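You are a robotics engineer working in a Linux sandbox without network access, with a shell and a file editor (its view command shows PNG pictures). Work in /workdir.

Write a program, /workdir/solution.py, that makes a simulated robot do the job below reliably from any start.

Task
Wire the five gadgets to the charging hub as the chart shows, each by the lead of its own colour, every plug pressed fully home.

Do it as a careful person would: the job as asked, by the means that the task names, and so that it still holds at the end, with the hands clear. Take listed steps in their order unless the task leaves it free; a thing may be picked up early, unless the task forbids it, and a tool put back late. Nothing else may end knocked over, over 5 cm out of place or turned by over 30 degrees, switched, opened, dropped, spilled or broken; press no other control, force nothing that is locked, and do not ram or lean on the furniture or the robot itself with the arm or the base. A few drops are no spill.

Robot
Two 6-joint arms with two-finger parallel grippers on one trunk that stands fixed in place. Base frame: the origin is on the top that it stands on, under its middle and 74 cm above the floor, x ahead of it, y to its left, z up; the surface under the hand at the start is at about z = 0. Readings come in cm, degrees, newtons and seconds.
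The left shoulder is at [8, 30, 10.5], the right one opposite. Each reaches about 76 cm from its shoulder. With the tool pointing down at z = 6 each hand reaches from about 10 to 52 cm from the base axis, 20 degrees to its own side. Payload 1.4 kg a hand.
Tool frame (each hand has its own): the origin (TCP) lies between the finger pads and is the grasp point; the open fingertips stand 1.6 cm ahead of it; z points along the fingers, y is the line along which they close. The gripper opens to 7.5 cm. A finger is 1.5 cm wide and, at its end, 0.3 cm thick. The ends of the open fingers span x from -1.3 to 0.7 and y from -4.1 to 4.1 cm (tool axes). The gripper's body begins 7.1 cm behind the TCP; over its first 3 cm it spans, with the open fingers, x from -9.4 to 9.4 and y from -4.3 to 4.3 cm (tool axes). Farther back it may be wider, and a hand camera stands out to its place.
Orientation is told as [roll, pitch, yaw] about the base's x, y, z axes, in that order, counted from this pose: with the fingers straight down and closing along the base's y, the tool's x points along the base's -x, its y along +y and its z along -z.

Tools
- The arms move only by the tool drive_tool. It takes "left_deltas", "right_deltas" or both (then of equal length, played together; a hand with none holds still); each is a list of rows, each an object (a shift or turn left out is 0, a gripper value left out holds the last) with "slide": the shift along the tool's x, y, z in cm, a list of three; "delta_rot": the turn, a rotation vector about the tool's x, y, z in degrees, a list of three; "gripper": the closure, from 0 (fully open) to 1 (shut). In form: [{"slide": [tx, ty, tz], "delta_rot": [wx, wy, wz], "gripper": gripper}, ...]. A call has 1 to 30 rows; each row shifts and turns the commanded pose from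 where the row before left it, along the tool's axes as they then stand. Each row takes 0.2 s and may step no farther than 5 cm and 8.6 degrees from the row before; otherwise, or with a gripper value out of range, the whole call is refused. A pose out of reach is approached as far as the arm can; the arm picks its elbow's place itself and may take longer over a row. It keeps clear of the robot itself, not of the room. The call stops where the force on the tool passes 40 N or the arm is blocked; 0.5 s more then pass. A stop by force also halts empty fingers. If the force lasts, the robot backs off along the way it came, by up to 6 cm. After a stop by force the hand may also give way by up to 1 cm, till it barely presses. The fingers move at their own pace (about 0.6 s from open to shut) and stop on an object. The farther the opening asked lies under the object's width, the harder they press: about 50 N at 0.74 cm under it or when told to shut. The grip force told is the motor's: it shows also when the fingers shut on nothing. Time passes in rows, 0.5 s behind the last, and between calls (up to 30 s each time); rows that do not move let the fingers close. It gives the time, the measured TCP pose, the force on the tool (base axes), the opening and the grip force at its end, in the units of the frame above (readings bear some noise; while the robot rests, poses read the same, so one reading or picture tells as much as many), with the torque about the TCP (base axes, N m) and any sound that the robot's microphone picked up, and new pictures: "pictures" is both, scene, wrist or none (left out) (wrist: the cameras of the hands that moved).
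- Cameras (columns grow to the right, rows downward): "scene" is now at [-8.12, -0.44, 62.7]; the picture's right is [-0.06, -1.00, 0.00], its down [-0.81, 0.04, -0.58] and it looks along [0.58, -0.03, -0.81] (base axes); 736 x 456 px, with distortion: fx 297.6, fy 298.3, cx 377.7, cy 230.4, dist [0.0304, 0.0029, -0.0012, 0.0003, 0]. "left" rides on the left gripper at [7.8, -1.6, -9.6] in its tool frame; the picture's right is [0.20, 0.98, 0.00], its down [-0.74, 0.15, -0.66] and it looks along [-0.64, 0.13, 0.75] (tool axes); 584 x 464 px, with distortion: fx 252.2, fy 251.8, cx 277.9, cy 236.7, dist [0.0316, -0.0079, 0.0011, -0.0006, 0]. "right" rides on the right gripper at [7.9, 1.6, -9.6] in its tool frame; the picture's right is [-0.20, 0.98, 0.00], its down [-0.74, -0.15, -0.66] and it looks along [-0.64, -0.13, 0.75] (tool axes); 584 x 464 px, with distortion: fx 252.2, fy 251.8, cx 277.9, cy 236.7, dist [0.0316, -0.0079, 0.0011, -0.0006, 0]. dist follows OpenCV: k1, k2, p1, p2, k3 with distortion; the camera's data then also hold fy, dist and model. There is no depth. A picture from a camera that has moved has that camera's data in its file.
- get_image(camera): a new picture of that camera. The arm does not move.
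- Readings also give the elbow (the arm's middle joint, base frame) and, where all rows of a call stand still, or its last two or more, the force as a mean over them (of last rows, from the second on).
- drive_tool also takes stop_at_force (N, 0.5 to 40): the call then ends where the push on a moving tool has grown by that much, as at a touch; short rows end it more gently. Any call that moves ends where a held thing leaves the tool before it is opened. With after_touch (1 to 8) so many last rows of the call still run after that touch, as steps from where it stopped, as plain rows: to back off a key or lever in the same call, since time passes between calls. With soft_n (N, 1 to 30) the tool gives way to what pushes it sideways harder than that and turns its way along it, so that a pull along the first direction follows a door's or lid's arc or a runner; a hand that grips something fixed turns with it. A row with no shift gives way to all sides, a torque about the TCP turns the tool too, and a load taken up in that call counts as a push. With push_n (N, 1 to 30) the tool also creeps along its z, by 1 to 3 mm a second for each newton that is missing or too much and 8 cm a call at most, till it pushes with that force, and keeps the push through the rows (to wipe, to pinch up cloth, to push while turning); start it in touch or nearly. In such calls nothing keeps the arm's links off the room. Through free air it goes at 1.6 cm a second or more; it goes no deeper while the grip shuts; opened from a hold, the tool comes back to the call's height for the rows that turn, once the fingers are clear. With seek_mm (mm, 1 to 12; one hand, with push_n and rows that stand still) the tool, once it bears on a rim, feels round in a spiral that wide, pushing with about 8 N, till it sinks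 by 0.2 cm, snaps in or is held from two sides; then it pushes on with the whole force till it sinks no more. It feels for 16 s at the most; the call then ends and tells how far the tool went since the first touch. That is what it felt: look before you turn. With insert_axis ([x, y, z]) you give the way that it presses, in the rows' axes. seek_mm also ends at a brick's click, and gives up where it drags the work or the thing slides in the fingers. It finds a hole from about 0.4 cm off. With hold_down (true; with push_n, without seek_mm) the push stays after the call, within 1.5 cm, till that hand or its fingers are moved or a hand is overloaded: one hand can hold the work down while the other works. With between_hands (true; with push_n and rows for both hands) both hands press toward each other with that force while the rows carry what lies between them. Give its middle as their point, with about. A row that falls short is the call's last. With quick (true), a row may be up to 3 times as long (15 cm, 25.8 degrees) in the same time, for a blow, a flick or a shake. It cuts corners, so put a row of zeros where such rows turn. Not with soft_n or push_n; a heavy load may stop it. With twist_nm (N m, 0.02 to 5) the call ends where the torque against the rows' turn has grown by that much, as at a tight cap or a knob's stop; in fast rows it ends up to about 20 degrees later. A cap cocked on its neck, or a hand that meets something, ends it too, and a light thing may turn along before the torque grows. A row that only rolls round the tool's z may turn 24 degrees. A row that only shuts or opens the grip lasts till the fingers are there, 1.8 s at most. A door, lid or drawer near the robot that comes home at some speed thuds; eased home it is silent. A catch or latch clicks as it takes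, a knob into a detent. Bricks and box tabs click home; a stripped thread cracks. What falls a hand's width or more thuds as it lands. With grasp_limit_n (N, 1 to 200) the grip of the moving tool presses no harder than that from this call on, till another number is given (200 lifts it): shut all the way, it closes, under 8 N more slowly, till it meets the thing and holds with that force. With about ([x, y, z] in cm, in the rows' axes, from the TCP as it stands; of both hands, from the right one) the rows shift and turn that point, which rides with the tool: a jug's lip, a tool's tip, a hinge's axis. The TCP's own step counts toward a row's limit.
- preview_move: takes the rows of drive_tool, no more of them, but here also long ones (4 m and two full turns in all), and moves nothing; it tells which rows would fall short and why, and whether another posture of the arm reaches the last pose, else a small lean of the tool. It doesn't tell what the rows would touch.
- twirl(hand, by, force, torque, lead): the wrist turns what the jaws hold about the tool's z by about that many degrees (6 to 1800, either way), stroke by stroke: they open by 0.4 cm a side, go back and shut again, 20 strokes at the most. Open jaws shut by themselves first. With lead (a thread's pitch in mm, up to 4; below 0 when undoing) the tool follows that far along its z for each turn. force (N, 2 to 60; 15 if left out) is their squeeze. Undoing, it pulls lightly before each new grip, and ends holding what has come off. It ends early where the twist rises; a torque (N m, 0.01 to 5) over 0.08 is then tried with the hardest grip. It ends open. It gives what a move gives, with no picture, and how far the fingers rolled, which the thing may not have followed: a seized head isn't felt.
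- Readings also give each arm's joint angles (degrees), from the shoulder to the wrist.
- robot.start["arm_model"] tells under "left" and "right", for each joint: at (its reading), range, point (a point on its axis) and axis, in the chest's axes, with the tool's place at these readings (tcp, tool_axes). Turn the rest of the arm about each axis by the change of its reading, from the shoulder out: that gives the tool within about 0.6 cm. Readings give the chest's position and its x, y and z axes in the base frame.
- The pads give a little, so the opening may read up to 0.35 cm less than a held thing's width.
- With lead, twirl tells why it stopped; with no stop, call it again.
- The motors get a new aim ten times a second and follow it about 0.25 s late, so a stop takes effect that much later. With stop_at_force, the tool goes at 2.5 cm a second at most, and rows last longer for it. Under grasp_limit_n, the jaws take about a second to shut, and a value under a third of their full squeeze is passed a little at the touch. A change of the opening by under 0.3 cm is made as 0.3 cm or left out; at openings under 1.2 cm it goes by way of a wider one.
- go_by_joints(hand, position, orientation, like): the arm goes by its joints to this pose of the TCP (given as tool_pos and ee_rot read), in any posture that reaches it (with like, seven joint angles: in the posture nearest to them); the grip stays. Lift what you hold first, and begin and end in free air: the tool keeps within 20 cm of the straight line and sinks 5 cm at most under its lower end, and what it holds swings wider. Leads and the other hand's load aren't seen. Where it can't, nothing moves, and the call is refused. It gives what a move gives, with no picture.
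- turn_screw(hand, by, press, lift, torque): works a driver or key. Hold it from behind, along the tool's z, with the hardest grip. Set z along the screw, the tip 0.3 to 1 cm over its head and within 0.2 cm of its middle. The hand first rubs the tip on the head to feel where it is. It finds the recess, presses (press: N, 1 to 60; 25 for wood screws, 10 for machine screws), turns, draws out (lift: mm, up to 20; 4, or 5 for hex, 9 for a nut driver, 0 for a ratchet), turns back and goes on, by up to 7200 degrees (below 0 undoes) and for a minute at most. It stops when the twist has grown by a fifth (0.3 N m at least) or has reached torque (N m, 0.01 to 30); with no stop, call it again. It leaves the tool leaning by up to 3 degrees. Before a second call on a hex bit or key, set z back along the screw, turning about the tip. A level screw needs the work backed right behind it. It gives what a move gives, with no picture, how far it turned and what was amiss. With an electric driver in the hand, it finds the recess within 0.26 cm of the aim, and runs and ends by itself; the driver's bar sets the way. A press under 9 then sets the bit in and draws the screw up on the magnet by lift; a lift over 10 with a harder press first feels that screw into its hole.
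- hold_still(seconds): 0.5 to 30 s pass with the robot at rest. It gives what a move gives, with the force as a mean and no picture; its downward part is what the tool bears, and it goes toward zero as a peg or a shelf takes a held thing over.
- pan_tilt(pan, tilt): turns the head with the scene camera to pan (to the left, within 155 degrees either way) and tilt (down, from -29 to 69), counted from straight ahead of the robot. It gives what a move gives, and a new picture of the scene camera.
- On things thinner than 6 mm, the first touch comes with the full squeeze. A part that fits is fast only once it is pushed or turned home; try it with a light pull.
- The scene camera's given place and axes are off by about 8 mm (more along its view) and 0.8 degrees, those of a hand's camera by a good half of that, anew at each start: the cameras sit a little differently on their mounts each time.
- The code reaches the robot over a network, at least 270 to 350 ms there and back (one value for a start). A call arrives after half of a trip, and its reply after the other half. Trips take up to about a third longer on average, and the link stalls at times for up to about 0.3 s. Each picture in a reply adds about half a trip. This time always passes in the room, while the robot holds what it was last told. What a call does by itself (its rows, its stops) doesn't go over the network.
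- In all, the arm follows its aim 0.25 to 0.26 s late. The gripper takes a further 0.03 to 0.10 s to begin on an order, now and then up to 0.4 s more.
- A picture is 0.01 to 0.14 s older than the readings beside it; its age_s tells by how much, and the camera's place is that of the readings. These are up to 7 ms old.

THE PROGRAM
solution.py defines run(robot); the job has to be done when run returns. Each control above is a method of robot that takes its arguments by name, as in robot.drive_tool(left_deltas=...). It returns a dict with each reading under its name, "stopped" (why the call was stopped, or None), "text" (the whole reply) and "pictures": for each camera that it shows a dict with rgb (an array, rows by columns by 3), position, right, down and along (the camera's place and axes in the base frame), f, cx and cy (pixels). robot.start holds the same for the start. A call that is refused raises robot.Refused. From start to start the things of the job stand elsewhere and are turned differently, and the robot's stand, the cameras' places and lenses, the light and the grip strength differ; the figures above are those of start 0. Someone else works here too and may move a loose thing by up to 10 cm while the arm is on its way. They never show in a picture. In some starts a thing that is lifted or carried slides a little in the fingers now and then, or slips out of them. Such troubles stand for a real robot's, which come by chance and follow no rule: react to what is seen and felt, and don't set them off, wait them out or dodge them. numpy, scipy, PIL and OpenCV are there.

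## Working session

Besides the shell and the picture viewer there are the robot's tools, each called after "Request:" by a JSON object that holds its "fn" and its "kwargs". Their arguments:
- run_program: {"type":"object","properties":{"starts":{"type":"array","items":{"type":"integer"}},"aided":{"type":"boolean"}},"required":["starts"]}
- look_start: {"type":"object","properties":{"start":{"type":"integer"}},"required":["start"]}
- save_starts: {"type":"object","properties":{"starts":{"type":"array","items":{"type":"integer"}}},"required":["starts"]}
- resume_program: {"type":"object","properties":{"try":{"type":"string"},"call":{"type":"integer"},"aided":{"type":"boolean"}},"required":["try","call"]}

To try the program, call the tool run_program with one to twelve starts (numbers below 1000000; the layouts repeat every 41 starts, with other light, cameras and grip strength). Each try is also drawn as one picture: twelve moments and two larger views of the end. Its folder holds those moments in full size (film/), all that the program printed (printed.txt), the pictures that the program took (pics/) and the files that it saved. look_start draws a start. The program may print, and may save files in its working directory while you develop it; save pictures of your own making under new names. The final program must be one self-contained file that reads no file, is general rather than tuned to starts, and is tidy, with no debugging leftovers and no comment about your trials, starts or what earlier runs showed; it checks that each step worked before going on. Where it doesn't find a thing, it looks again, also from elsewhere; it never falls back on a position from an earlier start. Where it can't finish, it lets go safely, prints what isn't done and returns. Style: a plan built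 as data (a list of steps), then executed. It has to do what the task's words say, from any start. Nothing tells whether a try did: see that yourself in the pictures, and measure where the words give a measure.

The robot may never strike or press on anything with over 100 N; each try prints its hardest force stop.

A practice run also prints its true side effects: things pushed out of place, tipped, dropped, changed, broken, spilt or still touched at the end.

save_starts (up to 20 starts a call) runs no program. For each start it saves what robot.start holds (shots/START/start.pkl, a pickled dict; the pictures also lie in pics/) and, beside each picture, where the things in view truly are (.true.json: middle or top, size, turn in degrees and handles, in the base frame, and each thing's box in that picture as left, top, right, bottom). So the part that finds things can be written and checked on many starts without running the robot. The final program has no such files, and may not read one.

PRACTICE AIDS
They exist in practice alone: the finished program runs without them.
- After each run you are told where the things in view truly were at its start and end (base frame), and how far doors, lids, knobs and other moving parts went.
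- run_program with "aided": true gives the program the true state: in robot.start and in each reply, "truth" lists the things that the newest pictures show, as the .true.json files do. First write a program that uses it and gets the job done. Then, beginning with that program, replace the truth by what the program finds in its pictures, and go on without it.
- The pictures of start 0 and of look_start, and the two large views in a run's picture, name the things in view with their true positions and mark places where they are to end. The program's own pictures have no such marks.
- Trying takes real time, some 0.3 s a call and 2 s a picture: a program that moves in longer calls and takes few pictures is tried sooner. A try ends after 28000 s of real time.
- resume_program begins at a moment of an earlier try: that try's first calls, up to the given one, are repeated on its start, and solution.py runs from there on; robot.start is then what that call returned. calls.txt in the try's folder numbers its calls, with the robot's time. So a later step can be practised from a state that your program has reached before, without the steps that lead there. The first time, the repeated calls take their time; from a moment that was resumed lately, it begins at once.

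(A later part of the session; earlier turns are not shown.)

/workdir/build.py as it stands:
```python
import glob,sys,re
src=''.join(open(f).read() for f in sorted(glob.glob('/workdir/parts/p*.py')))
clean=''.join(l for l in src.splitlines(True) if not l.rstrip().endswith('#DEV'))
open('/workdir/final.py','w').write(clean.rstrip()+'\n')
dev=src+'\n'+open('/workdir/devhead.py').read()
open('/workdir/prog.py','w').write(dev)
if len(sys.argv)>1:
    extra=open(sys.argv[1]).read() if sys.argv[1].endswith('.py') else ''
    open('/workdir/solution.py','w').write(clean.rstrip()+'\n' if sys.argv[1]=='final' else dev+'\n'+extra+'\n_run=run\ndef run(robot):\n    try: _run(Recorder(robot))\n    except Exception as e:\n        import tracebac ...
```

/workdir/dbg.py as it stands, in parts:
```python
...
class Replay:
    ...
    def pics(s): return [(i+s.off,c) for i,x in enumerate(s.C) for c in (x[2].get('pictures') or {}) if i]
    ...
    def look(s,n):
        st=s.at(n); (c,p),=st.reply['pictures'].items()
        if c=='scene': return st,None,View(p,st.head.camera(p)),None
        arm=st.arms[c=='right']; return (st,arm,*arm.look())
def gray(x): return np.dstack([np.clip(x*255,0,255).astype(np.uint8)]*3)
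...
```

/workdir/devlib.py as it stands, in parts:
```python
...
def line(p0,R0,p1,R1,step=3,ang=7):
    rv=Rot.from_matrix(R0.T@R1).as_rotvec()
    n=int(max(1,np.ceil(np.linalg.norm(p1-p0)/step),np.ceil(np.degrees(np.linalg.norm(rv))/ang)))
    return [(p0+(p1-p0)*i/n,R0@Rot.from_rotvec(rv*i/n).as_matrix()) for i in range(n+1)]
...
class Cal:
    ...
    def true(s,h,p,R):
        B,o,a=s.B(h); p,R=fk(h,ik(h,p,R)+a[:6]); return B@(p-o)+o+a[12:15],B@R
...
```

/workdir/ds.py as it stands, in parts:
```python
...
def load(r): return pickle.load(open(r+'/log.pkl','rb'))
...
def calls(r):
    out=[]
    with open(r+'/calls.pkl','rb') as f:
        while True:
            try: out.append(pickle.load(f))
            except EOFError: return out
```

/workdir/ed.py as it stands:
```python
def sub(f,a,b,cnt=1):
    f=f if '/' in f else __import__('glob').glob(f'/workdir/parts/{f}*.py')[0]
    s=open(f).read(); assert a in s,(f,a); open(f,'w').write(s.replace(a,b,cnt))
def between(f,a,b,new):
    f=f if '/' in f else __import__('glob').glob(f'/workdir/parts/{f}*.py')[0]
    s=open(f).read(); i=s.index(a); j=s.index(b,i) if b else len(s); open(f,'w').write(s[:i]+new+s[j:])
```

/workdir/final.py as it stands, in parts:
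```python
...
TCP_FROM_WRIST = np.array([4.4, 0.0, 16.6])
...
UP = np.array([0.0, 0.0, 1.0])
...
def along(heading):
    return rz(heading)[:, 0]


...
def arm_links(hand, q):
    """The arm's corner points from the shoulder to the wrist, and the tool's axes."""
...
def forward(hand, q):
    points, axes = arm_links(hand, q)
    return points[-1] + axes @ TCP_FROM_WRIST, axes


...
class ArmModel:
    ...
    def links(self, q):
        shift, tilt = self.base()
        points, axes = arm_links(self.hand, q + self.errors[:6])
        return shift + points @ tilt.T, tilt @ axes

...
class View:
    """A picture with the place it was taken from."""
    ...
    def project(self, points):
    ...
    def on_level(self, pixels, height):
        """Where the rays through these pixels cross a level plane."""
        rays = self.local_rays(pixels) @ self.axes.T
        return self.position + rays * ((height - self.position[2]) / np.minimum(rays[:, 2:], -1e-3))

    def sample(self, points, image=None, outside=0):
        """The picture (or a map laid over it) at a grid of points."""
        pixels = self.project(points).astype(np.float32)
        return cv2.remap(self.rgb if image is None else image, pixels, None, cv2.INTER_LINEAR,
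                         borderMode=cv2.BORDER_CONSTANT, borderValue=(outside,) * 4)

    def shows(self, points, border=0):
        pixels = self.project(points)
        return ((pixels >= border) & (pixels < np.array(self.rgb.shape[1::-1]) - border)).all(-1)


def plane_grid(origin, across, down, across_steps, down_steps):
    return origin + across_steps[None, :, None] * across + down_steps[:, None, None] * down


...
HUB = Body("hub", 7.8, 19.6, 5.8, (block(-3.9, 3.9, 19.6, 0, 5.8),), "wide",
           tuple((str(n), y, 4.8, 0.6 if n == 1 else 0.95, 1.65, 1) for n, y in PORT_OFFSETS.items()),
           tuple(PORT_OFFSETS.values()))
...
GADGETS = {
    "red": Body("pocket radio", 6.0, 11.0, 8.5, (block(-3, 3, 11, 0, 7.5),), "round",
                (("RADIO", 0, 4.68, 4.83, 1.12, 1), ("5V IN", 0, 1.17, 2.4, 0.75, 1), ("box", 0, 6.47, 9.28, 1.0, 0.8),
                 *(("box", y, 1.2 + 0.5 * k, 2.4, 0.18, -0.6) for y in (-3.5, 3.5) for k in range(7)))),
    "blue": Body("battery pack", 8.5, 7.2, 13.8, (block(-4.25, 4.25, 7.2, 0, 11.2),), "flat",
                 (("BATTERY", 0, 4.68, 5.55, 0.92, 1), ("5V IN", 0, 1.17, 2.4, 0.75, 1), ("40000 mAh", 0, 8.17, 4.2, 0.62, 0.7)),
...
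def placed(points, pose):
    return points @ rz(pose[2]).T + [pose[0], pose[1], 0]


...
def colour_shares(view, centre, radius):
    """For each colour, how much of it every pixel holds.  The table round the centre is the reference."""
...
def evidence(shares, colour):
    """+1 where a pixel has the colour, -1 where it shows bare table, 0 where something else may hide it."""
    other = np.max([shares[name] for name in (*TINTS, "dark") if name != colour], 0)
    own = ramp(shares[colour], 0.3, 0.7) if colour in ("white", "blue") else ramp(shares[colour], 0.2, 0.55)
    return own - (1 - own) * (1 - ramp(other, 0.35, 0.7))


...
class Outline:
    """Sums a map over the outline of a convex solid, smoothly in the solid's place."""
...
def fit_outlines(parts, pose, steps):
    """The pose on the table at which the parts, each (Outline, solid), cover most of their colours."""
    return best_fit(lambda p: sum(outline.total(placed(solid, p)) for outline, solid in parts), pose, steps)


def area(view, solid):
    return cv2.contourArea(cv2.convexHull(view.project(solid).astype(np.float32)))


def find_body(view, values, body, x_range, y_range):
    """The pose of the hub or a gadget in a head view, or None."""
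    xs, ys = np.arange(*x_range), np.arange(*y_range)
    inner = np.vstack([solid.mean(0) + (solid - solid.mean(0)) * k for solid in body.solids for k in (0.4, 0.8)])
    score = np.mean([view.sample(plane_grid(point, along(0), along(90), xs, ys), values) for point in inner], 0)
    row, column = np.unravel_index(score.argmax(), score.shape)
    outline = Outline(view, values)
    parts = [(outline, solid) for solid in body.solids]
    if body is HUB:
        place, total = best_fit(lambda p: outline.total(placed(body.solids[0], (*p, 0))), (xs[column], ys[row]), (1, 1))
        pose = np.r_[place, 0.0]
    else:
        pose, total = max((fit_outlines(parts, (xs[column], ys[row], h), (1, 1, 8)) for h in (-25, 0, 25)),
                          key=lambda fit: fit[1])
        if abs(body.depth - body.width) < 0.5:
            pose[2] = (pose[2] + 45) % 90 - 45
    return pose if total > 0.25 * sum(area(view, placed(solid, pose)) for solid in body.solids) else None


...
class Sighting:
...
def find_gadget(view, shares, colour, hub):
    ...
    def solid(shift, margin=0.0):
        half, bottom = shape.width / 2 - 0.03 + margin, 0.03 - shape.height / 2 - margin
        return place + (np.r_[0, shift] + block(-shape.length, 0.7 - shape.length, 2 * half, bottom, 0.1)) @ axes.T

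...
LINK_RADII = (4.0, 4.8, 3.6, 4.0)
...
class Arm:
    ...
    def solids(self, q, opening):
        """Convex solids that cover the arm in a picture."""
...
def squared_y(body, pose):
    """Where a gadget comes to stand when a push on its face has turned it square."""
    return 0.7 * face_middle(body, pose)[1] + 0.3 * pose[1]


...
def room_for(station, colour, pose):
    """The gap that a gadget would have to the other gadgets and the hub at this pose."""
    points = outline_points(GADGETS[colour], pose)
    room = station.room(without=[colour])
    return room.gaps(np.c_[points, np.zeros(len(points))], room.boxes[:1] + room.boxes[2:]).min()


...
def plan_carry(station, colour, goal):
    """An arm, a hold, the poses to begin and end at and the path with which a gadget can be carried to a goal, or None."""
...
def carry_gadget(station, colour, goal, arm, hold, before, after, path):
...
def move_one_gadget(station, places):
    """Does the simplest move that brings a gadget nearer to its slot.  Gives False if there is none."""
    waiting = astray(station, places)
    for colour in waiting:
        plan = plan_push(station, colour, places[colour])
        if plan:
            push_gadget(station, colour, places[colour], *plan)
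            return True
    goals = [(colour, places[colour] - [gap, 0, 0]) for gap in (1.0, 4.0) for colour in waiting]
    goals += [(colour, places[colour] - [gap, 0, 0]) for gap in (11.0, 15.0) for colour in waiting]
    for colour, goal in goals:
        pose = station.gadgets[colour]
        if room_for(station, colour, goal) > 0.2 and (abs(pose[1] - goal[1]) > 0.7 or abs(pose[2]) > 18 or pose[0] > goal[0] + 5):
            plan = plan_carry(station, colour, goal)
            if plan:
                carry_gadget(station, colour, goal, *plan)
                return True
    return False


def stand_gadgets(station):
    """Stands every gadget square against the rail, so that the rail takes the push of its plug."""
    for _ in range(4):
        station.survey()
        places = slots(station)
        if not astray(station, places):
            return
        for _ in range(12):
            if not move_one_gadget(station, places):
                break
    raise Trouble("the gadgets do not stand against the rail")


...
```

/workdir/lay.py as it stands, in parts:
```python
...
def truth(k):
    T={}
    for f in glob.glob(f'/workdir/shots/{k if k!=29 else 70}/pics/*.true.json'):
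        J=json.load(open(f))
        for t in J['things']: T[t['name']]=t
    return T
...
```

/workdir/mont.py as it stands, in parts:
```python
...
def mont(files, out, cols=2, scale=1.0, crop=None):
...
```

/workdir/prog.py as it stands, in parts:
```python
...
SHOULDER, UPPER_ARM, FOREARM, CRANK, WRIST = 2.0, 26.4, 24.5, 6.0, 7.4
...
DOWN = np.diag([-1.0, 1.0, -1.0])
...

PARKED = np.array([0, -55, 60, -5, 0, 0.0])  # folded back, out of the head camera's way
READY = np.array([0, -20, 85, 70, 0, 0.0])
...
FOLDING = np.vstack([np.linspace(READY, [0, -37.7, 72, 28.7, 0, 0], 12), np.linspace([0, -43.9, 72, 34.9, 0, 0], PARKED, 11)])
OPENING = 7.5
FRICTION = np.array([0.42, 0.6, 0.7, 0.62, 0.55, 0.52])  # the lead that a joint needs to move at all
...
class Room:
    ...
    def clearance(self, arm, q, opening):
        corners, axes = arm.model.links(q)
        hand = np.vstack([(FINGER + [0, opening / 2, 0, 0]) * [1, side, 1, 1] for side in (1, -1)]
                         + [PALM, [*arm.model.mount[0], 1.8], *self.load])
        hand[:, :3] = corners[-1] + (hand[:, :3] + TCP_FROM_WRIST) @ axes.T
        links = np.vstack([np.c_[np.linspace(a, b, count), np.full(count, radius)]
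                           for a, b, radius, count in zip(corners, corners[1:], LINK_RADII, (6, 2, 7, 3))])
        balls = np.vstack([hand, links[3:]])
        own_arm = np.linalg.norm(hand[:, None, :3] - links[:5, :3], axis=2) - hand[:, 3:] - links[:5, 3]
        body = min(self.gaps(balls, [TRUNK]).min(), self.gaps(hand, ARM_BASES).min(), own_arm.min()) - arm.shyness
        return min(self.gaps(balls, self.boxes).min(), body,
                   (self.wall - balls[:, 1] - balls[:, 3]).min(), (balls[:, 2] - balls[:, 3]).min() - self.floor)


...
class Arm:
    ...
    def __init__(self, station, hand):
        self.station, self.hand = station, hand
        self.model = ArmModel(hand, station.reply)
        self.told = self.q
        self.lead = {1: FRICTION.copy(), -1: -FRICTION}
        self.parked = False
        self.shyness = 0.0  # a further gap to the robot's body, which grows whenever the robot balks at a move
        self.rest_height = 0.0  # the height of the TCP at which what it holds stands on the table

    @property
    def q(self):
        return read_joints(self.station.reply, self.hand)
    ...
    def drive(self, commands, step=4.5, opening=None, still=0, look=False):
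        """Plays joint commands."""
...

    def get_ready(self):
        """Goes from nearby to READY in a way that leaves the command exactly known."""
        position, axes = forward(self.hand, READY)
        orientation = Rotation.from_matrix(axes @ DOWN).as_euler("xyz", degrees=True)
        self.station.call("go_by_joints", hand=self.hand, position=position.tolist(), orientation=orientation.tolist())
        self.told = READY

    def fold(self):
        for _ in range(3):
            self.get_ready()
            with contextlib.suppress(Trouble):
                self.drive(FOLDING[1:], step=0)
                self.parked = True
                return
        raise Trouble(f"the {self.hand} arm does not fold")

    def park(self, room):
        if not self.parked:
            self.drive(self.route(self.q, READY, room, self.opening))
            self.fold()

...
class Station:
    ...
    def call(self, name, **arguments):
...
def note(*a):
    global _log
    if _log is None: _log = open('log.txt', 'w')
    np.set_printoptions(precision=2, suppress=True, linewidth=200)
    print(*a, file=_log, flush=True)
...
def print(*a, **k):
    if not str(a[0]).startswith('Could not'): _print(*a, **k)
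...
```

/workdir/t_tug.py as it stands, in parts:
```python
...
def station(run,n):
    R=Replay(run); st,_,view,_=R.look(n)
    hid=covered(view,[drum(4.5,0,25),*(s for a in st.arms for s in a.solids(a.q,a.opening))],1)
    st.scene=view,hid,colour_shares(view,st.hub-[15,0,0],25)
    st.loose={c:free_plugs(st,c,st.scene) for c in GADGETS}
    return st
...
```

```bash
cd /workdir && cat > t.py <<'E'
from dbg import *
R=Replay('020_start87'); n=[i for i,c in R.pics() if c=='scene' and i>44][0]
st,_,view,_=R.look(n); a=st.arms[0]; print(view.position, st.hub, st.wall)
xs,ys=np.arange(0,60,.5),np.arange(10,100,.5)
grid=plane_grid(np.zeros(3),along(0),along(90),xs,ys)
def hid(q): 
    # analytic: ray against capsules
    c,ax=a.model.links(q); tcp=c[-1]+ax@TCP_FROM_WRIST
    segs=list(zip([c[0]*[1,1,0],*c],[*c,tcp],(6,*LINK_RADII,5)))
    P=grid.reshape(-1,3); d=P-view.position; d/=np.linalg.norm(d,axis=1,keepdims=True); m=np.zeros(len(P),bool)
    for p,q2,r in segs:
        for s in np.linspace(p,q2,12):
            v=s-view.position; m|=np.linalg.norm(v-(d@v)[:,None]*d,axis=1)<r
    return m.reshape(grid.shape[:2])
ims=[]
for q in ([0,-55,60,-5,0,0],[0,-37.7,72,28.7,0,0],[0,-35,72,20,0,0],[0,-40,82,10,0,0],[0,-45,92,10,0,0],[0,-30,62,20,0,0],[0,-50,100,10,0,0],[0,-35,80,0,0,0]):
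    q=np.array(q,float); c,ax=arm_links('left',q); m=hid(q); print(q,c[-1],forward('left',q)[0],m[(ys<94)][:,(xs>8)&(xs<52)].sum()/4)
    ims.append(gray(m.T[::-1,::-1].astype(float)*.7+.1))
mont(ims,'v/a.png',4,2)
E
python3 t.py
```

```text
[-10.3    5.22  62.62] [47.31 44.77  0.  ] 92.27063056342274
[  0. -55.  60.  -5.   0.   0.] [-17.47  30.    57.97] [-13.07  30.    74.57] 192.25
[  0.  -37.7  72.   28.7   0.    0. ] [ 7.3  30.   58.37] [24.09 30.   61.98] 470.5
[  0. -35.  72.  20.   0.   0.] [ 9.02 30.   59.33] [25.33 30.   64.68] 591.25
[  0. -40.  82.  10.   0.   0.] [ 8.8 30.  57.5] [24.59 30.   64.25] 649.0
[  0. -45.  92.  10.   0.   0.] [ 9.36 30.   54.3 ] [25.68 30.   59.65] 820.5
[  0. -30.  62.  20.   0.   0.] [ 8.53 30.   61.88] [24.32 30.   68.63] 668.75
[  0. -50. 100.  10.   0.   0.] [ 9.1  30.   51.51] [25.67 30.   56.  ] 1017.5
[  0. -35.  80.   0.   0.   0.] [11.17 30.   58.92] [26.02 30.   67.55] 818.25
```

```bash
cd /workdir && cat lay.py | head -30; cat >> t.py <<'E'
import json
P=[]
for s in range(41):
    for k in (s,s+41):
        f=glob.glob(f'shots/{k}/**/*scene*.true.json',recursive=True)
        if f: break
    if f: P.append((s,json.load(open(f[0]))))
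print(len(P)); print(json.dumps(P[0][1])[:1500])
E
python3 t.py | tail -2
```

```text
import json,glob,numpy as np
def truth(k):
    T={}
    for f in glob.glob(f'/workdir/shots/{k if k!=29 else 70}/pics/*.true.json'):
        J=json.load(open(f))
        for t in J['things']: T[t['name']]=t
    return T
if __name__=='__main__':
  for k in range(41):
    T=truth(k); hub=[t for n,t in T.items() if 'hub' in n]
    hy=hub[0]['centre'][1] if hub else float('nan'); hx=hub[0]['centre'][0] if hub else float('nan')
    s=f'{k:2d} hub {hx:4.1f},{hy:5.1f} '
    for c in ('blue','white','red','yellow','green'):
        p=T.get(c+' small plug'); w=T.get(c+' wide plug')
        s+=f' {c[0]}:'+(f"{p['centre'][0]:3.0f},{p['centre'][1]-hy:4.0f},{p['yaw']+90:4.0f}"+('' if not w or w['centre'][0]<p['centre'][0] else '!') if p else (f"w{w['centre'][0]:2.0f},{w['centre'][1]-hy:4.0f},{w['yaw']+90:4.0f}" if w else ' '*13))
    print(s)
  print(sorted(T))
41
{"time_s": 0.0, "things": [{"name": "red lead", "centre": [21.7, 26.8, 0.2], "corners": [[19.5, 38.1, 0.5], [20.0, 17.2, 0.2], [23.4, 17.2, 0.2], [23.9, 38.1, 0.6]], "top_z": 0.6, "box": [190, 277, 291, 300]}, {"name": "red small plug", "centre": [23.9, 40.2, 0.6], "size": [1.2, 1.1, 4.6], "yaw": 0.0, "tilt": 90, "foot_top_z": [0.0, 1.1], "box": [177, 278, 194, 284]}, {"name": "blue lead", "centre": [30.1, 24.4, 0.2], "corners": [[27.4, 18.5, 0.2], [30.5, 18.0, 0.2], [33.6, 31.7, 0.5], [29.2, 32.5, 0.5]], "top_z": 0.5, "box": [225, 242, 290, 267]}, {"name": "blue wide plug", "centre": [29.6, 34.5, 0.5], "size": [1.8, 1.0, 4.5], "yaw": -10.0, "tilt": 90, "foot_top_z": [0.0, 1.0], "box": [205, 254, 226, 262]}, {"name": "blue small plug", "centre": [33.9, 33.6, 0.5], "size": [1.4, 0.9, 4.2], "yaw": -10.0, "tilt": 90, "foot_top_z": [0.0, 0.9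], "box": [215, 239, 233, 246]}, {"name": "white lead", "centre": [24.0, -9.8, 0.2], "corners": [[21.3, -2.2, 0.5], [22.9, -16.2, 0.2], [26.0, -16.0, 0.2], [25.7, -1.9, 0.5]], "top_z": 0.5, "box": [372, 261, 436, 285]}, {"name": "white wide plug", "centre": [21.2, -0.1, 0.5], "size": [1.8, 1.0, 4.5], "yaw": 4.0, "tilt": 90, "foot_top_z": [0.0, 1.0], "box": [354, 280, 375, 289]}, {"name": "white small plug", "centre": [25.6, 0.0, 0.5], "size": [1.4, 0.9, 4.2], "yaw": 4.0, "tilt": 90, "foot_top_z": [0.0, 0.9], "box": [354, 264, 372, 271]}, {"name": "yellow lead", "centre": [15.7, -26.2, 0.2], "corners": [[13.4, -14.4, 0.5], [14.2, -36.3, 0.2], [
```

View /workdir/v/a.png

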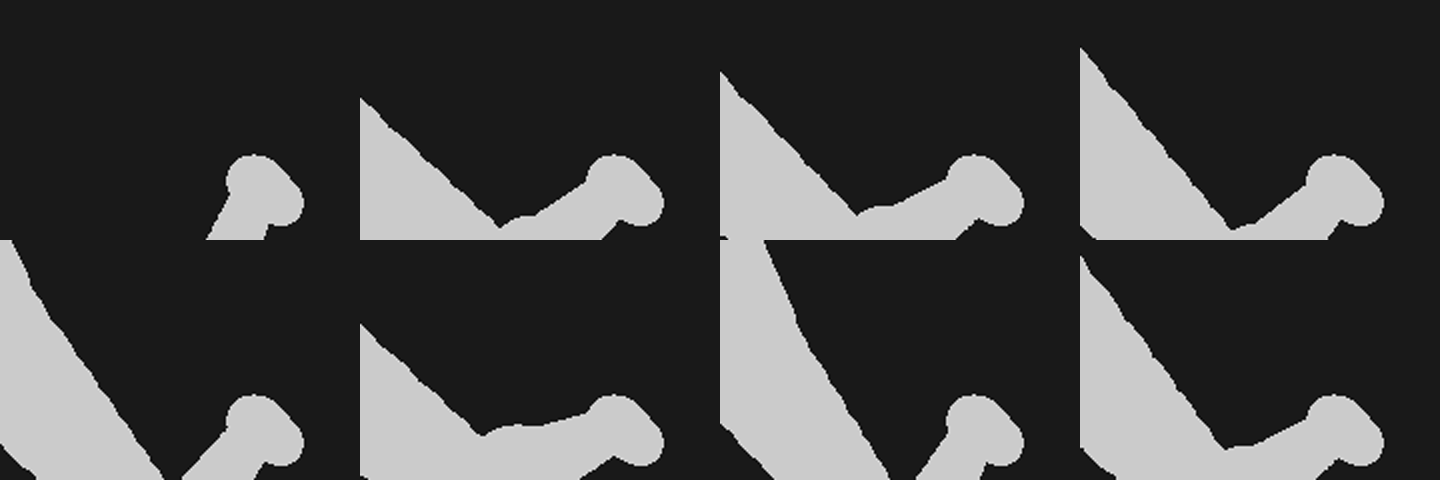

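```bash
cd /workdir
cat > e4.py <<'E'
from ed import *
between('p5','PARKED = np.array','OPENING = 7.5','''PARKED = np.array([0, -35, 70, 28, 0, 0.0])  # reared up, out of the head camera's way
READY = np.array([0, -20, 85, 70, 0, 0.0])
''')
sub('p5','''        balls = np.vstack([hand, links[3:]])
''','''        outward = np.cross(corners[-1] - corners[-2], along(q[0] + 90)) / WRIST
        balls = np.vstack([hand, links[3:], [*corners[-1] + 5.3 * outward, 3.8]])  # the last is the wrist's motor
''')
sub('p5','''            self.parked = False
            try:
                self.drive(FOLDING[-2::-1], step=0)
            except Trouble:
                self.get_ready()
''','''            self.parked = False
            self.drive([READY])
''')
between('p5','    def get_ready(self):','    def park(self, room):','''    def fold(self):
        """Goes from near READY to PARKED.  The move by joints leaves the command exactly known again."""
        position, axes = forward(self.hand, READY)
        orientation = Rotation.from_matrix(axes @ DOWN).as_euler("xyz", degrees=True)
        self.station.call("go_by_joints", hand=self.hand, position=position.tolist(), orientation=orientation.tolist())
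        self.told = READY
        self.drive([PARKED])
        self.parked = True

''')
E
python3 e4.py && python3 build.py dev && python3 - <<'E'
from prog import *
for q in (PARKED,READY,np.array([-6.8,13.8,114.8,59.8,-41.2,-104.5])):
    c,_=arm_links('right',q); print(c[-1], np.cross(c[-1]-c[-2],along(q[0]+90))/WRIST)
E
cat t_plan.py t_why.py lay2.py
```

```text
[  8.58874078 -30.          58.99582737] [-4.53990500e-01  2.77989006e-17  8.91006524e-01]
[ 23.87208961 -30.          45.86728914] [ 7.07106781e-01 -4.32978028e-17  7.07106781e-01]
[ 35.895012   -33.56476436  18.22140244] [ 0.9823133  -0.11713377 -0.14608303]
from dbg import *
import prog,sys,time
prog.note=lambda *a:None
def gad(run,n=None):
    R=Replay(run); n0=n or [x for x in R.snaps if x>38][1]; return R.at(n0)
def simulate(st,verbose=True):
    places=slots(st); out=[]
    def push(station,colour,slot,arm,start): out.append(f'P:{colour[0]}{arm.hand[0]}'); station.gadgets[colour]=slot
    def carry(station,colour,goal,arm,hold,*a): out.append(f'C:{colour[0]}{arm.hand[0]}{goal[:2].round().astype(int).tolist()}t{tilt_of(hold[1]):.0f}h{bearing(-hold[1][:,0]):.0f}'); station.gadgets[colour]=goal
    prog.push_gadget=push; prog.carry_gadget=carry
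    for _ in range(14):
        if not move_one_gadget(st,places): break
    left=astray(st,places)
    return out,{c:(st.gadgets[c].round(1).tolist(),places[c].round(1).tolist()) for c in left}
if __name__=='__main__':
  for s in (84,86,87,89,90,92,93,96,98,99):
    st=gad(f'020_start{s}'); t=time.time()
    print(s,st.hub.round(1),{c[0]:(p-[0,st.hub[1],0]).round().astype(int).tolist() for c,p in st.gadgets.items()})
    print('   ',*simulate(st),round(time.time()-t,1))
from t_plan import *
for s,c in ((87,'white'),(90,'red'),(92,'blue'),(86,'blue')):
    st=gad(f'020_start{s}'); simulate(st); pose=st.gadgets[c]; goal=slots(st)[c]-[4,0,0]; room=st.room(without=[c])
    print(s,c,pose,goal,'room_for',room_for(st,c,goal), room_for(st,c,goal+[3,0,0]))
    for hold,arm in itertools.product(gadget_holds(c),st.arms):
        r=[]
        for p in (pose,goal):
            for by in (0,9):
                P=drawn_back(tool_at(p,hold),by); q=arm.model.joints(*P)
                if q is None:
                    q=inverse(arm.hand,*P); r.append('far' if q is None else 'J'+''.join(str(k) for k in range(6) if not JOINT_LOW[k]+3<q[k]<JOINT_HIGH[k]-3))
                else: r.append(f'{room.clearance(arm,q,7.5):.1f}')
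        if r.count('far')<4: print('  ',arm.hand[0],round(tilt_of(hold[1])),round(bearing(-hold[1][:,0])),*r,end=' |')
    print()
from prog import *; from lay import truth; import pickle
out={}
for k in range(41):
    s=pickle.load(open(f'shots/{k if k!=29 else 70}/start.pkl','rb')); v=View(s['pictures']['scene'])
    sh=colour_shares(v,v.on_level(v.lens[:2,2],0)[0],30)
    st=Station(type('R',(),{'start':s}))
    hid=covered(v,[x for a in st.arms for x in a.solids(a.q,7.5)],2)
    hub=find_body(v,evidence(sh,'dark')*~hid,HUB,(42,54),(-25,65))
    T=truth(k); out[k]=hub
    hy=hub[1] if hub is not None else np.nan
    t=f'{k:2d} hub {hy:5.1f} '
    for c in ('blue','white','red','yellow','green'):
        p=T.get(c+' small plug')
        t+=f' {c[0]}:'+(f"{p['centre'][0]:3.0f},{p['centre'][1]-hy:4.0f},{p['yaw']+90:4.0f}" if p else ' '*13)
    print(t)
pickle.dump(out,open('hubs.pkl','wb'))
```

```bash
cd /workdir && python3 - <<'E'
from lay import truth
import json
T=truth(0); print(sorted(T)); 
for n in T:
    if 'lead' not in n and 'plug' not in n: print(json.dumps(T[n])[:400])
E
python3 -c "
import pickle;h=pickle.load(open('/workdir/hubs.pkl','rb'));print({k:(None if v is None else v[:2].round(1).tolist()) for k,v in h.items()})"
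```

```text
['blue lead', 'blue small plug', 'blue wide plug', 'emergency lantern', 'green lead', 'green small plug', 'green wide plug', 'pocket radio', 'red lead', 'red small plug', 'white lead', 'white small plug', 'white wide plug', 'yellow lead', 'yellow small plug', 'yellow wide plug']
{"name": "emergency lantern", "centre": [45.6, -22.6, 7.5], "size": [8.2, 8.2, 15.0], "yaw": -85.0, "tilt": 0, "foot_top_z": [0.0, 15.0]}
{"name": "pocket radio", "centre": [45.0, 32.5, 4.3], "size": [11.0, 6.0, 8.5], "yaw": -94.0, "tilt": 0, "foot_top_z": [0.0, 8.5], "box": [232, 154, 380, 269]}
{0: [48.8, 6.3], 1: [48.2, 41.3], 2: [48.9, 10.5], 3: [47.8, 4.0], 4: [47.6, 4.1], 5: None, 6: [47.5, 10.2], 7: [46.9, 3.6], 8: [46.7, 3.1], 9: [48.3, 6.5], 10: [47.6, 4.2], 11: [46.7, 25.5], 12: None, 13: None, 14: [47.9, -4.7], 15: [49.2, 4.5], 16: [46.3, -6.2], 17: [48.2, -6.2], 18: [48.8, 0.4], 19: [48.6, -0.3], 20: [49.2, 4.4], 21: [49.3, -4.7], 22: [46.2, 24.9], 23: [48.7, 4.8], 24: [48.4, -5.7], 25: [48.6, 6.1], 26: [48.2, 13.9], 27: [48.2, 3.1], 28: None, 29: [50.5, 23.9], 30: [47.6, 5.3], 31: [47.3, 5.5], 32: [50.8, 5.9], 33: [48.9, 15.2], 34: [47.6, 5.4], 35: [47.8, -5.2], 36: [47.2, 4.5], 37: [48.5, 25.9], 38: [46.7, 43.4], 39: [47.6, -0.5], 40: [46.9, 5.4]}
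```

```bash
cd /workdir && cat > t.py <<'E'
from dbg import *
C=calls('/workdir/runs/020_start83'); ims=[]
pics=[(i,c[2]['pictures']['scene']) for i,c in enumerate(C) if i and 'scene' in (c[2].get('pictures') or {})]
v=View(pics[0][1]); sh=colour_shares(v,v.on_level(v.lens[:2,2],0)[0],30); hub=find_body(v, evidence(sh, "dark"), HUB, (35, 60), (-25, 65)); print(hub)
for i,p in pics[2:5]:
    v=View(p); sh=colour_shares(v,hub-[15,0,0],25)
    print(i,{c:find_gadget(v,sh,c,hub) for c in GADGETS})
    ims+=[v.rgb[:260,150:600,::-1].copy(), gray(evidence(sh,'red')[:260,150:600]/2+.5)]
mont(ims,'v/a.png',2,1.5)
E
python3 t.py
```

```text
[48.65 46.59  0.  ]
9 {'red': None, 'blue': array([41.66, 60.66, 12.05]), 'white': array([48.24, 29.64,  0.59]), 'yellow': array([45.77, 17.75, -0.33]), 'green': array([43.64,  6.36, -2.2 ])}
10 {'red': None, 'blue': array([42.23, 61.36, 10.63]), 'white': array([48.87, 30.01, -2.26]), 'yellow': array([46.51, 18.11,  0.1 ]), 'green': array([44.4 ,  6.58, -3.09])}
11 {'red': None, 'blue': array([40.62, 59.97, 15.19]), 'white': array([47.25, 29.01, -0.62]), 'yellow': array([44.92, 17.55,  0.51]), 'green': array([42.8 ,  6.21, -1.07])}
```

View /workdir/v/a.png

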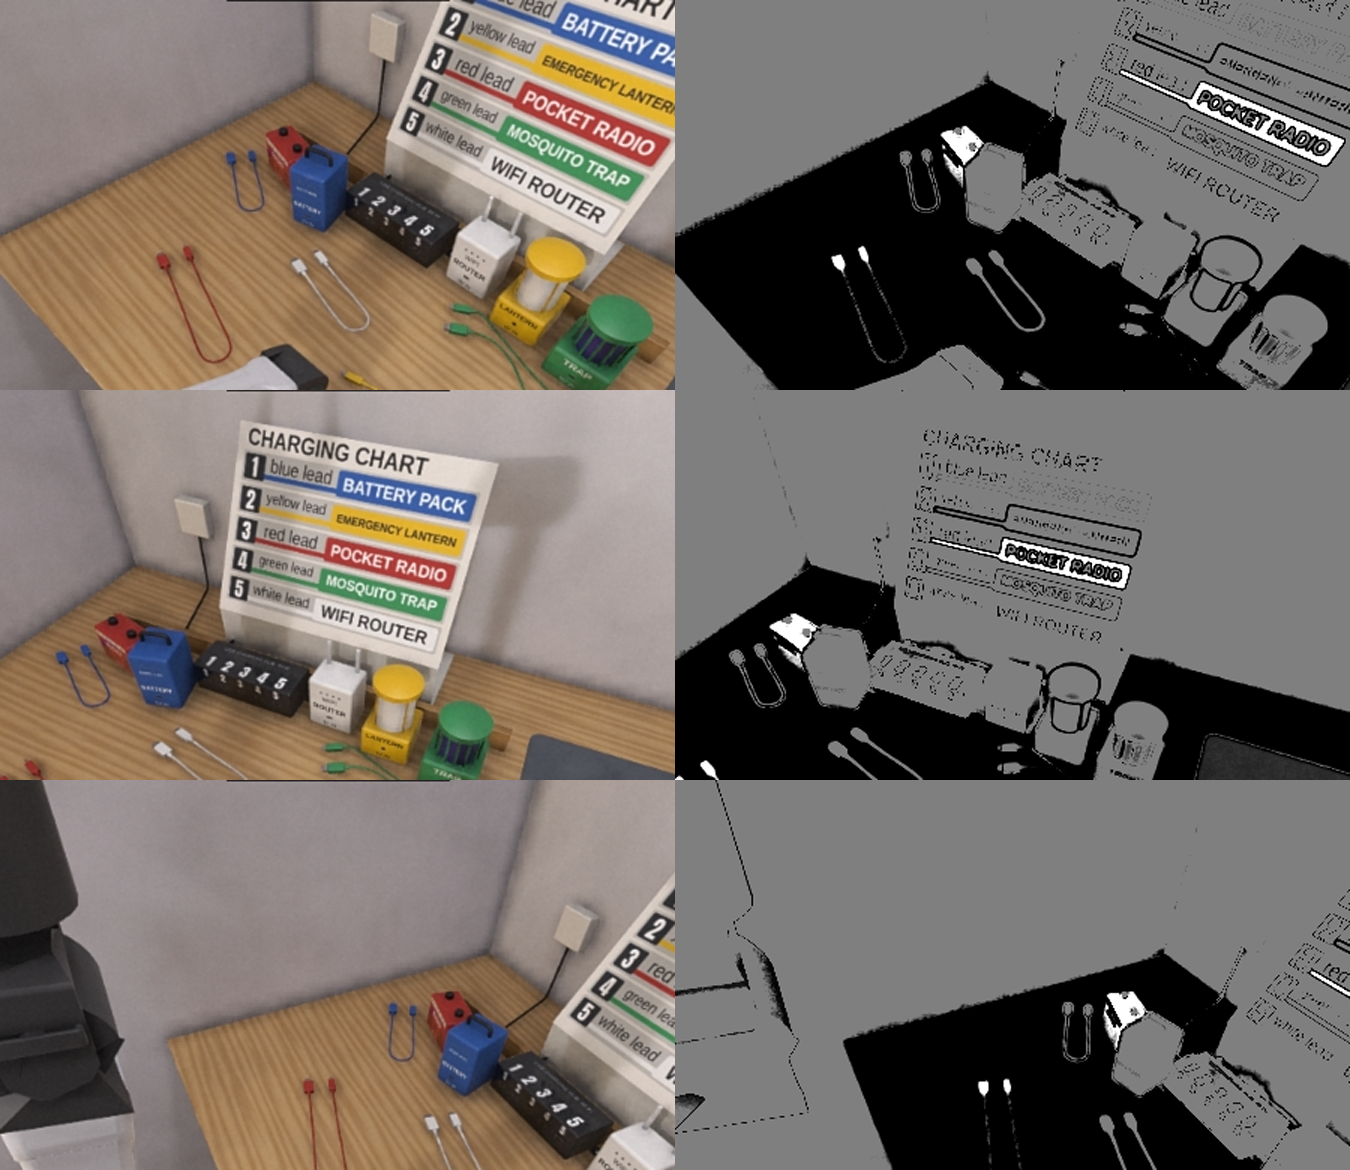

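```bash
cd /workdir && cat >> t.py <<'E'
for i,p in pics[2:5]:
    view=View(p); sh=colour_shares(view,hub-[15,0,0],25); values=evidence(sh,'red'); body=GADGETS['red']
    xs,ys=np.arange(hub[0]-24,hub[0]+22),np.arange(hub[1]-56,hub[1]+48)
    inner = np.vstack([solid.mean(0) + (solid - solid.mean(0)) * k for solid in body.solids for k in (0.4, 0.8)])
    score = np.mean([view.sample(plane_grid(point, along(0), along(90), xs, ys), values) for point in inner], 0)
    r,c=np.unravel_index(score.argmax(),score.shape); print(xs[c],ys[r],score.max())
    o=Outline(view,values)
    for h in (-25,0,25):
        pose,total=fit_outlines([(o,body.solids[0])],(xs[c],ys[r],h),(1,1,8)); print('  ',pose,total,area(view,placed(body.solids[0],pose)))
E
python3 t.py | tail -12; ls runs/ | grep -E "start(1|42|83)$"; python3 -c "
from lay import truth
print({k:(v['centre'],v.get('yaw')) for k,v in truth(1).items() if 'lead' not in k})"
```

```text
47.647803331230534 72.59330278642301 0.32643926
   [ 46.15  72.88 -15.93] 199.1875 1151.675513143884
   [ 46.17  72.94 -16.65] 199.90234375 1143.9340603293385
   [ 46.14  72.76 -15.22] 198.5810546875 1159.759290471673
48.647803331230534 75.59330278642301 0.44462177
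   [ 46.77  73.59 -18.96] 204.67156982421875 1171.7648932241136
   [ 46.74  73.66 -19.17] 204.95916748046875 1169.2061762319645
   [ 46.86  73.73 -16.68] 205.46337890625 1194.8968223405536
46.647803331230534 71.59330278642301 0.38792917
   [ 44.88  71.71 -14.78] 220.8399658203125 1109.7670599373523
   [ 44.82  71.68 -15.62] 221.849853515625 1103.1479753719177
   [ 44.78  71.73 -15.5 ] 221.1209716796875 1103.3240003460087
010_start42
020_start83
{'red wide plug': ([12.1, 68.3, 0.5], -19.0), 'red small plug': ([16.3, 66.8, 0.6], -19.0), 'blue wide plug': ([39.0, 83.1, 0.5], -32.0), 'blue small plug': ([42.7, 80.6, 0.5], -32.0), 'white wide plug': ([27.8, 50.6, 0.5], -14.0), 'white small plug': ([32.1, 49.4, 0.5], -14.0), 'yellow wide plug': ([13.7, 27.2, 0.5], 15.0), 'yellow small plug': ([18.0, 28.4, 0.6], 15.0), 'green wide plug': ([36.3, 22.6, 0.5], 29.0), 'green small plug': ([40.2, 24.6, 0.5], 29.0), 'wifi router': ([47.6, 27.4, 7.3], -91.0)}
```

```bash
cd /workdir && cat > e5.py <<'E'
from ed import *
sub('p3','''    return pose if total > 0.25 * sum(area(view, placed(solid, pose)) for solid in body.solids) else None''',
'''    share = total / sum(area(view, placed(solid, pose)) for solid in body.solids)
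    return pose if share > (0.25 if body is HUB else 0.1) else None''')
between('p7','    goals = [(colour, places[colour] - [gap, 0, 0]) for gap in (1.0, 4.0)','def stand_gadgets','''    for gap, colour in itertools.product((1.0, 4.0, 11.0, 15.0), waiting):
        pose, goal = station.gadgets[colour], places[colour] - [gap, 0, 0]
        in_line = abs(squared_y(GADGETS[colour], pose) - goal[1]) < 0.4 and abs(pose[2]) < 4
        if room_for(station, colour, goal) > 0.2 and not (in_line and goal[0] - 5 < pose[0] < places[colour][0] + 1):
            plan = plan_carry(station, colour, goal)
            if plan:
                note("CARRY", colour, pose, goal, plan[0].hand, plan[1][0], plan[1][1][:, 2], len(plan[2]))  #DEV
                carry_gadget(station, colour, goal, *plan)
                return True
    return False


''')
E
python3 e5.py && python3 build.py dev && python3 t_plan.py
```

```text
84 [47.4  9.5  0. ] {'r': [44, 28, -11], 'b': [47, 17, 0], 'w': [36, -6, 22], 'y': [46, -28, -4], 'g': [58, -37, -3]}
    ['P:rl', 'P:yr', 'C:wl[47, -7]t42h-90', 'P:wr', 'C:gr[46, -28]t65h30', 'P:gr'] {} 0.2
86 [47.4  4.6  0. ] {'r': [41, 26, 4], 'b': [43, 14, -7], 'w': [44, -15, 8], 'y': [46, -29, 1], 'g': [46, -41, 1]}
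    ['P:rl', 'P:yr', 'P:gr', 'C:wr[47, -12]t-0h-90', 'P:wr'] {'blue': ([43.2, 18.7, -6.6], [47.3, 20.6, 0.0])} 0.1
87 [47.3 44.8  0. ] {'r': [43, 29, 18], 'b': [47, 16, -1], 'w': [37, -6, 6], 'y': [44, -27, -8], 'g': [44, -41, -18]}
    ['P:rl', 'P:yl', 'P:gl', 'C:wl[47, 28]t-0h90', 'P:wl'] {} 0.1
89 [47.3  4.6  0. ] {'r': [43, 20, 12], 'b': [37, 5, -4], 'w': [47, -17, -3], 'y': [44, -29, 1], 'g': [46, -39, -1]}
    ['P:wr', 'P:yr', 'P:gr', 'C:rl[47, 30]t-0h90', 'P:rl', 'C:bl[43, 21]t30h-90', 'P:bl'] {} 0.1
90 [46.8  4.5  0. ] {'r': [46, 28, 22], 'b': [44, 15, 18], 'w': [42, -15, -6], 'y': [44, -28, -6], 'g': [42, -40, 6]}
    ['P:yr', 'P:gr', 'C:rl[47, 32]t-0h90', 'P:rl', 'C:bl[43, 20]t30h-90', 'P:bl', 'C:wr[44, -12]t-0h90', 'P:wr'] {} 0.1
92 [47.3  4.5  0. ] {'r': [41, 28, -12], 'b': [43, 15, 36], 'w': [42, -14, -8], 'y': [43, -28, 9], 'g': [47, -40, -2]}
    ['P:rl', 'P:yr', 'C:wl[44, -12]t42h-90', 'P:wr', 'C:bl[36, 21]t15h-90', 'P:bl'] {} 0.1
93 [47.4 24.6  0. ] {'r': [43, 30, 4], 'b': [43, 16, 17], 'w': [48, -17, 0], 'y': [41, -27, -6], 'g': [45, -41, -19]}
    ['P:rl', 'P:yr', 'C:gl[46, -16]t65h-0', 'P:gr'] {'blue': ([43.2, 40.2, 17.0], [47.3, 40.6, 0.0])} 0.0
96 [47.4 -5.4  0. ] {'r': [44, 18, 27], 'b': [39, 4, -1], 'w': [40, -6, 1], 'y': [47, -27, 8], 'g': [46, -41, -1]}
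    ['P:yr', 'P:gr', 'C:rl[48, 20]t15h-90', 'P:rl', 'C:bl[46, 11]t42h-90', 'P:bl', 'C:wr[47, -22]t-0h-90', 'P:wr'] {} 0.2
98 [47.3 -5.5  0. ] {'r': [47, 30, 5], 'b': [41, 15, 14], 'w': [46, -17, -13], 'y': [43, -28, -10], 'g': [42, -40, -1]}
    ['P:rl', 'P:wr', 'P:yr', 'P:gr', 'C:bl[46, 11]t30h-90', 'P:bl'] {} 0.0
99 [47.4 -5.4  0. ] {'r': [44, 29, -6], 'b': [41, 15, 25], 'w': [48, -17, 0], 'y': [46, -27, -4], 'g': [46, -39, -24]}
    ['P:rl', 'P:yr', 'C:bl[46, 11]t30h-90', 'P:bl', 'C:gr[46, -44]t65h15', 'P:gr'] {} 0.1
```

```bash
cd /workdir && cat > t.py <<'E'
from dbg import *
ims=[]
for run in ('020_start98','020_start99','020_start89','020_start96','020_start82'):
    R=Replay(run); best=[]
    for n,c in R.pics():
        if c=='scene' or n<44 or n>330: continue
        st,arm,view,hid=R.look(n); p=st.gadgets['blue']; top=placed(np.array([0,0,12.5]),p)
        if view.shows(top,45) and not hid[tuple(view.project(top).astype(int)[::-1])]: best.append((np.linalg.norm(top-view.position),n))
    for d,n in sorted(best)[:2]:
        st,arm,view,hid=R.look(n); p=st.gadgets['blue']
        g=plane_grid(placed(np.array([0,0,12.]),p),along(p[2]+90),UP,np.arange(5,-5,-.03),np.arange(4,-4,-.03))
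        im=view.sample(g)[...,::-1].copy()
        for y in range(-4,5): cv2.line(im,(int((5-y)/.03),0),(int((5-y)/.03),12),(0,0,255),1)
        for z in range(9,16): cv2.line(im,(0,int((16-z)/.03)),(12,int((16-z)/.03)),(0,0,255),1)
        cv2.putText(im,f'{run[-2:]}:{n} d{d:.0f} z{view.position[2]:.0f}',(15,260),0,.5,(0,255,255),1); ims.append(im)
mont(ims,'v/a.png',5,1)
E
python3 t.py
```

```text
(no output)
```

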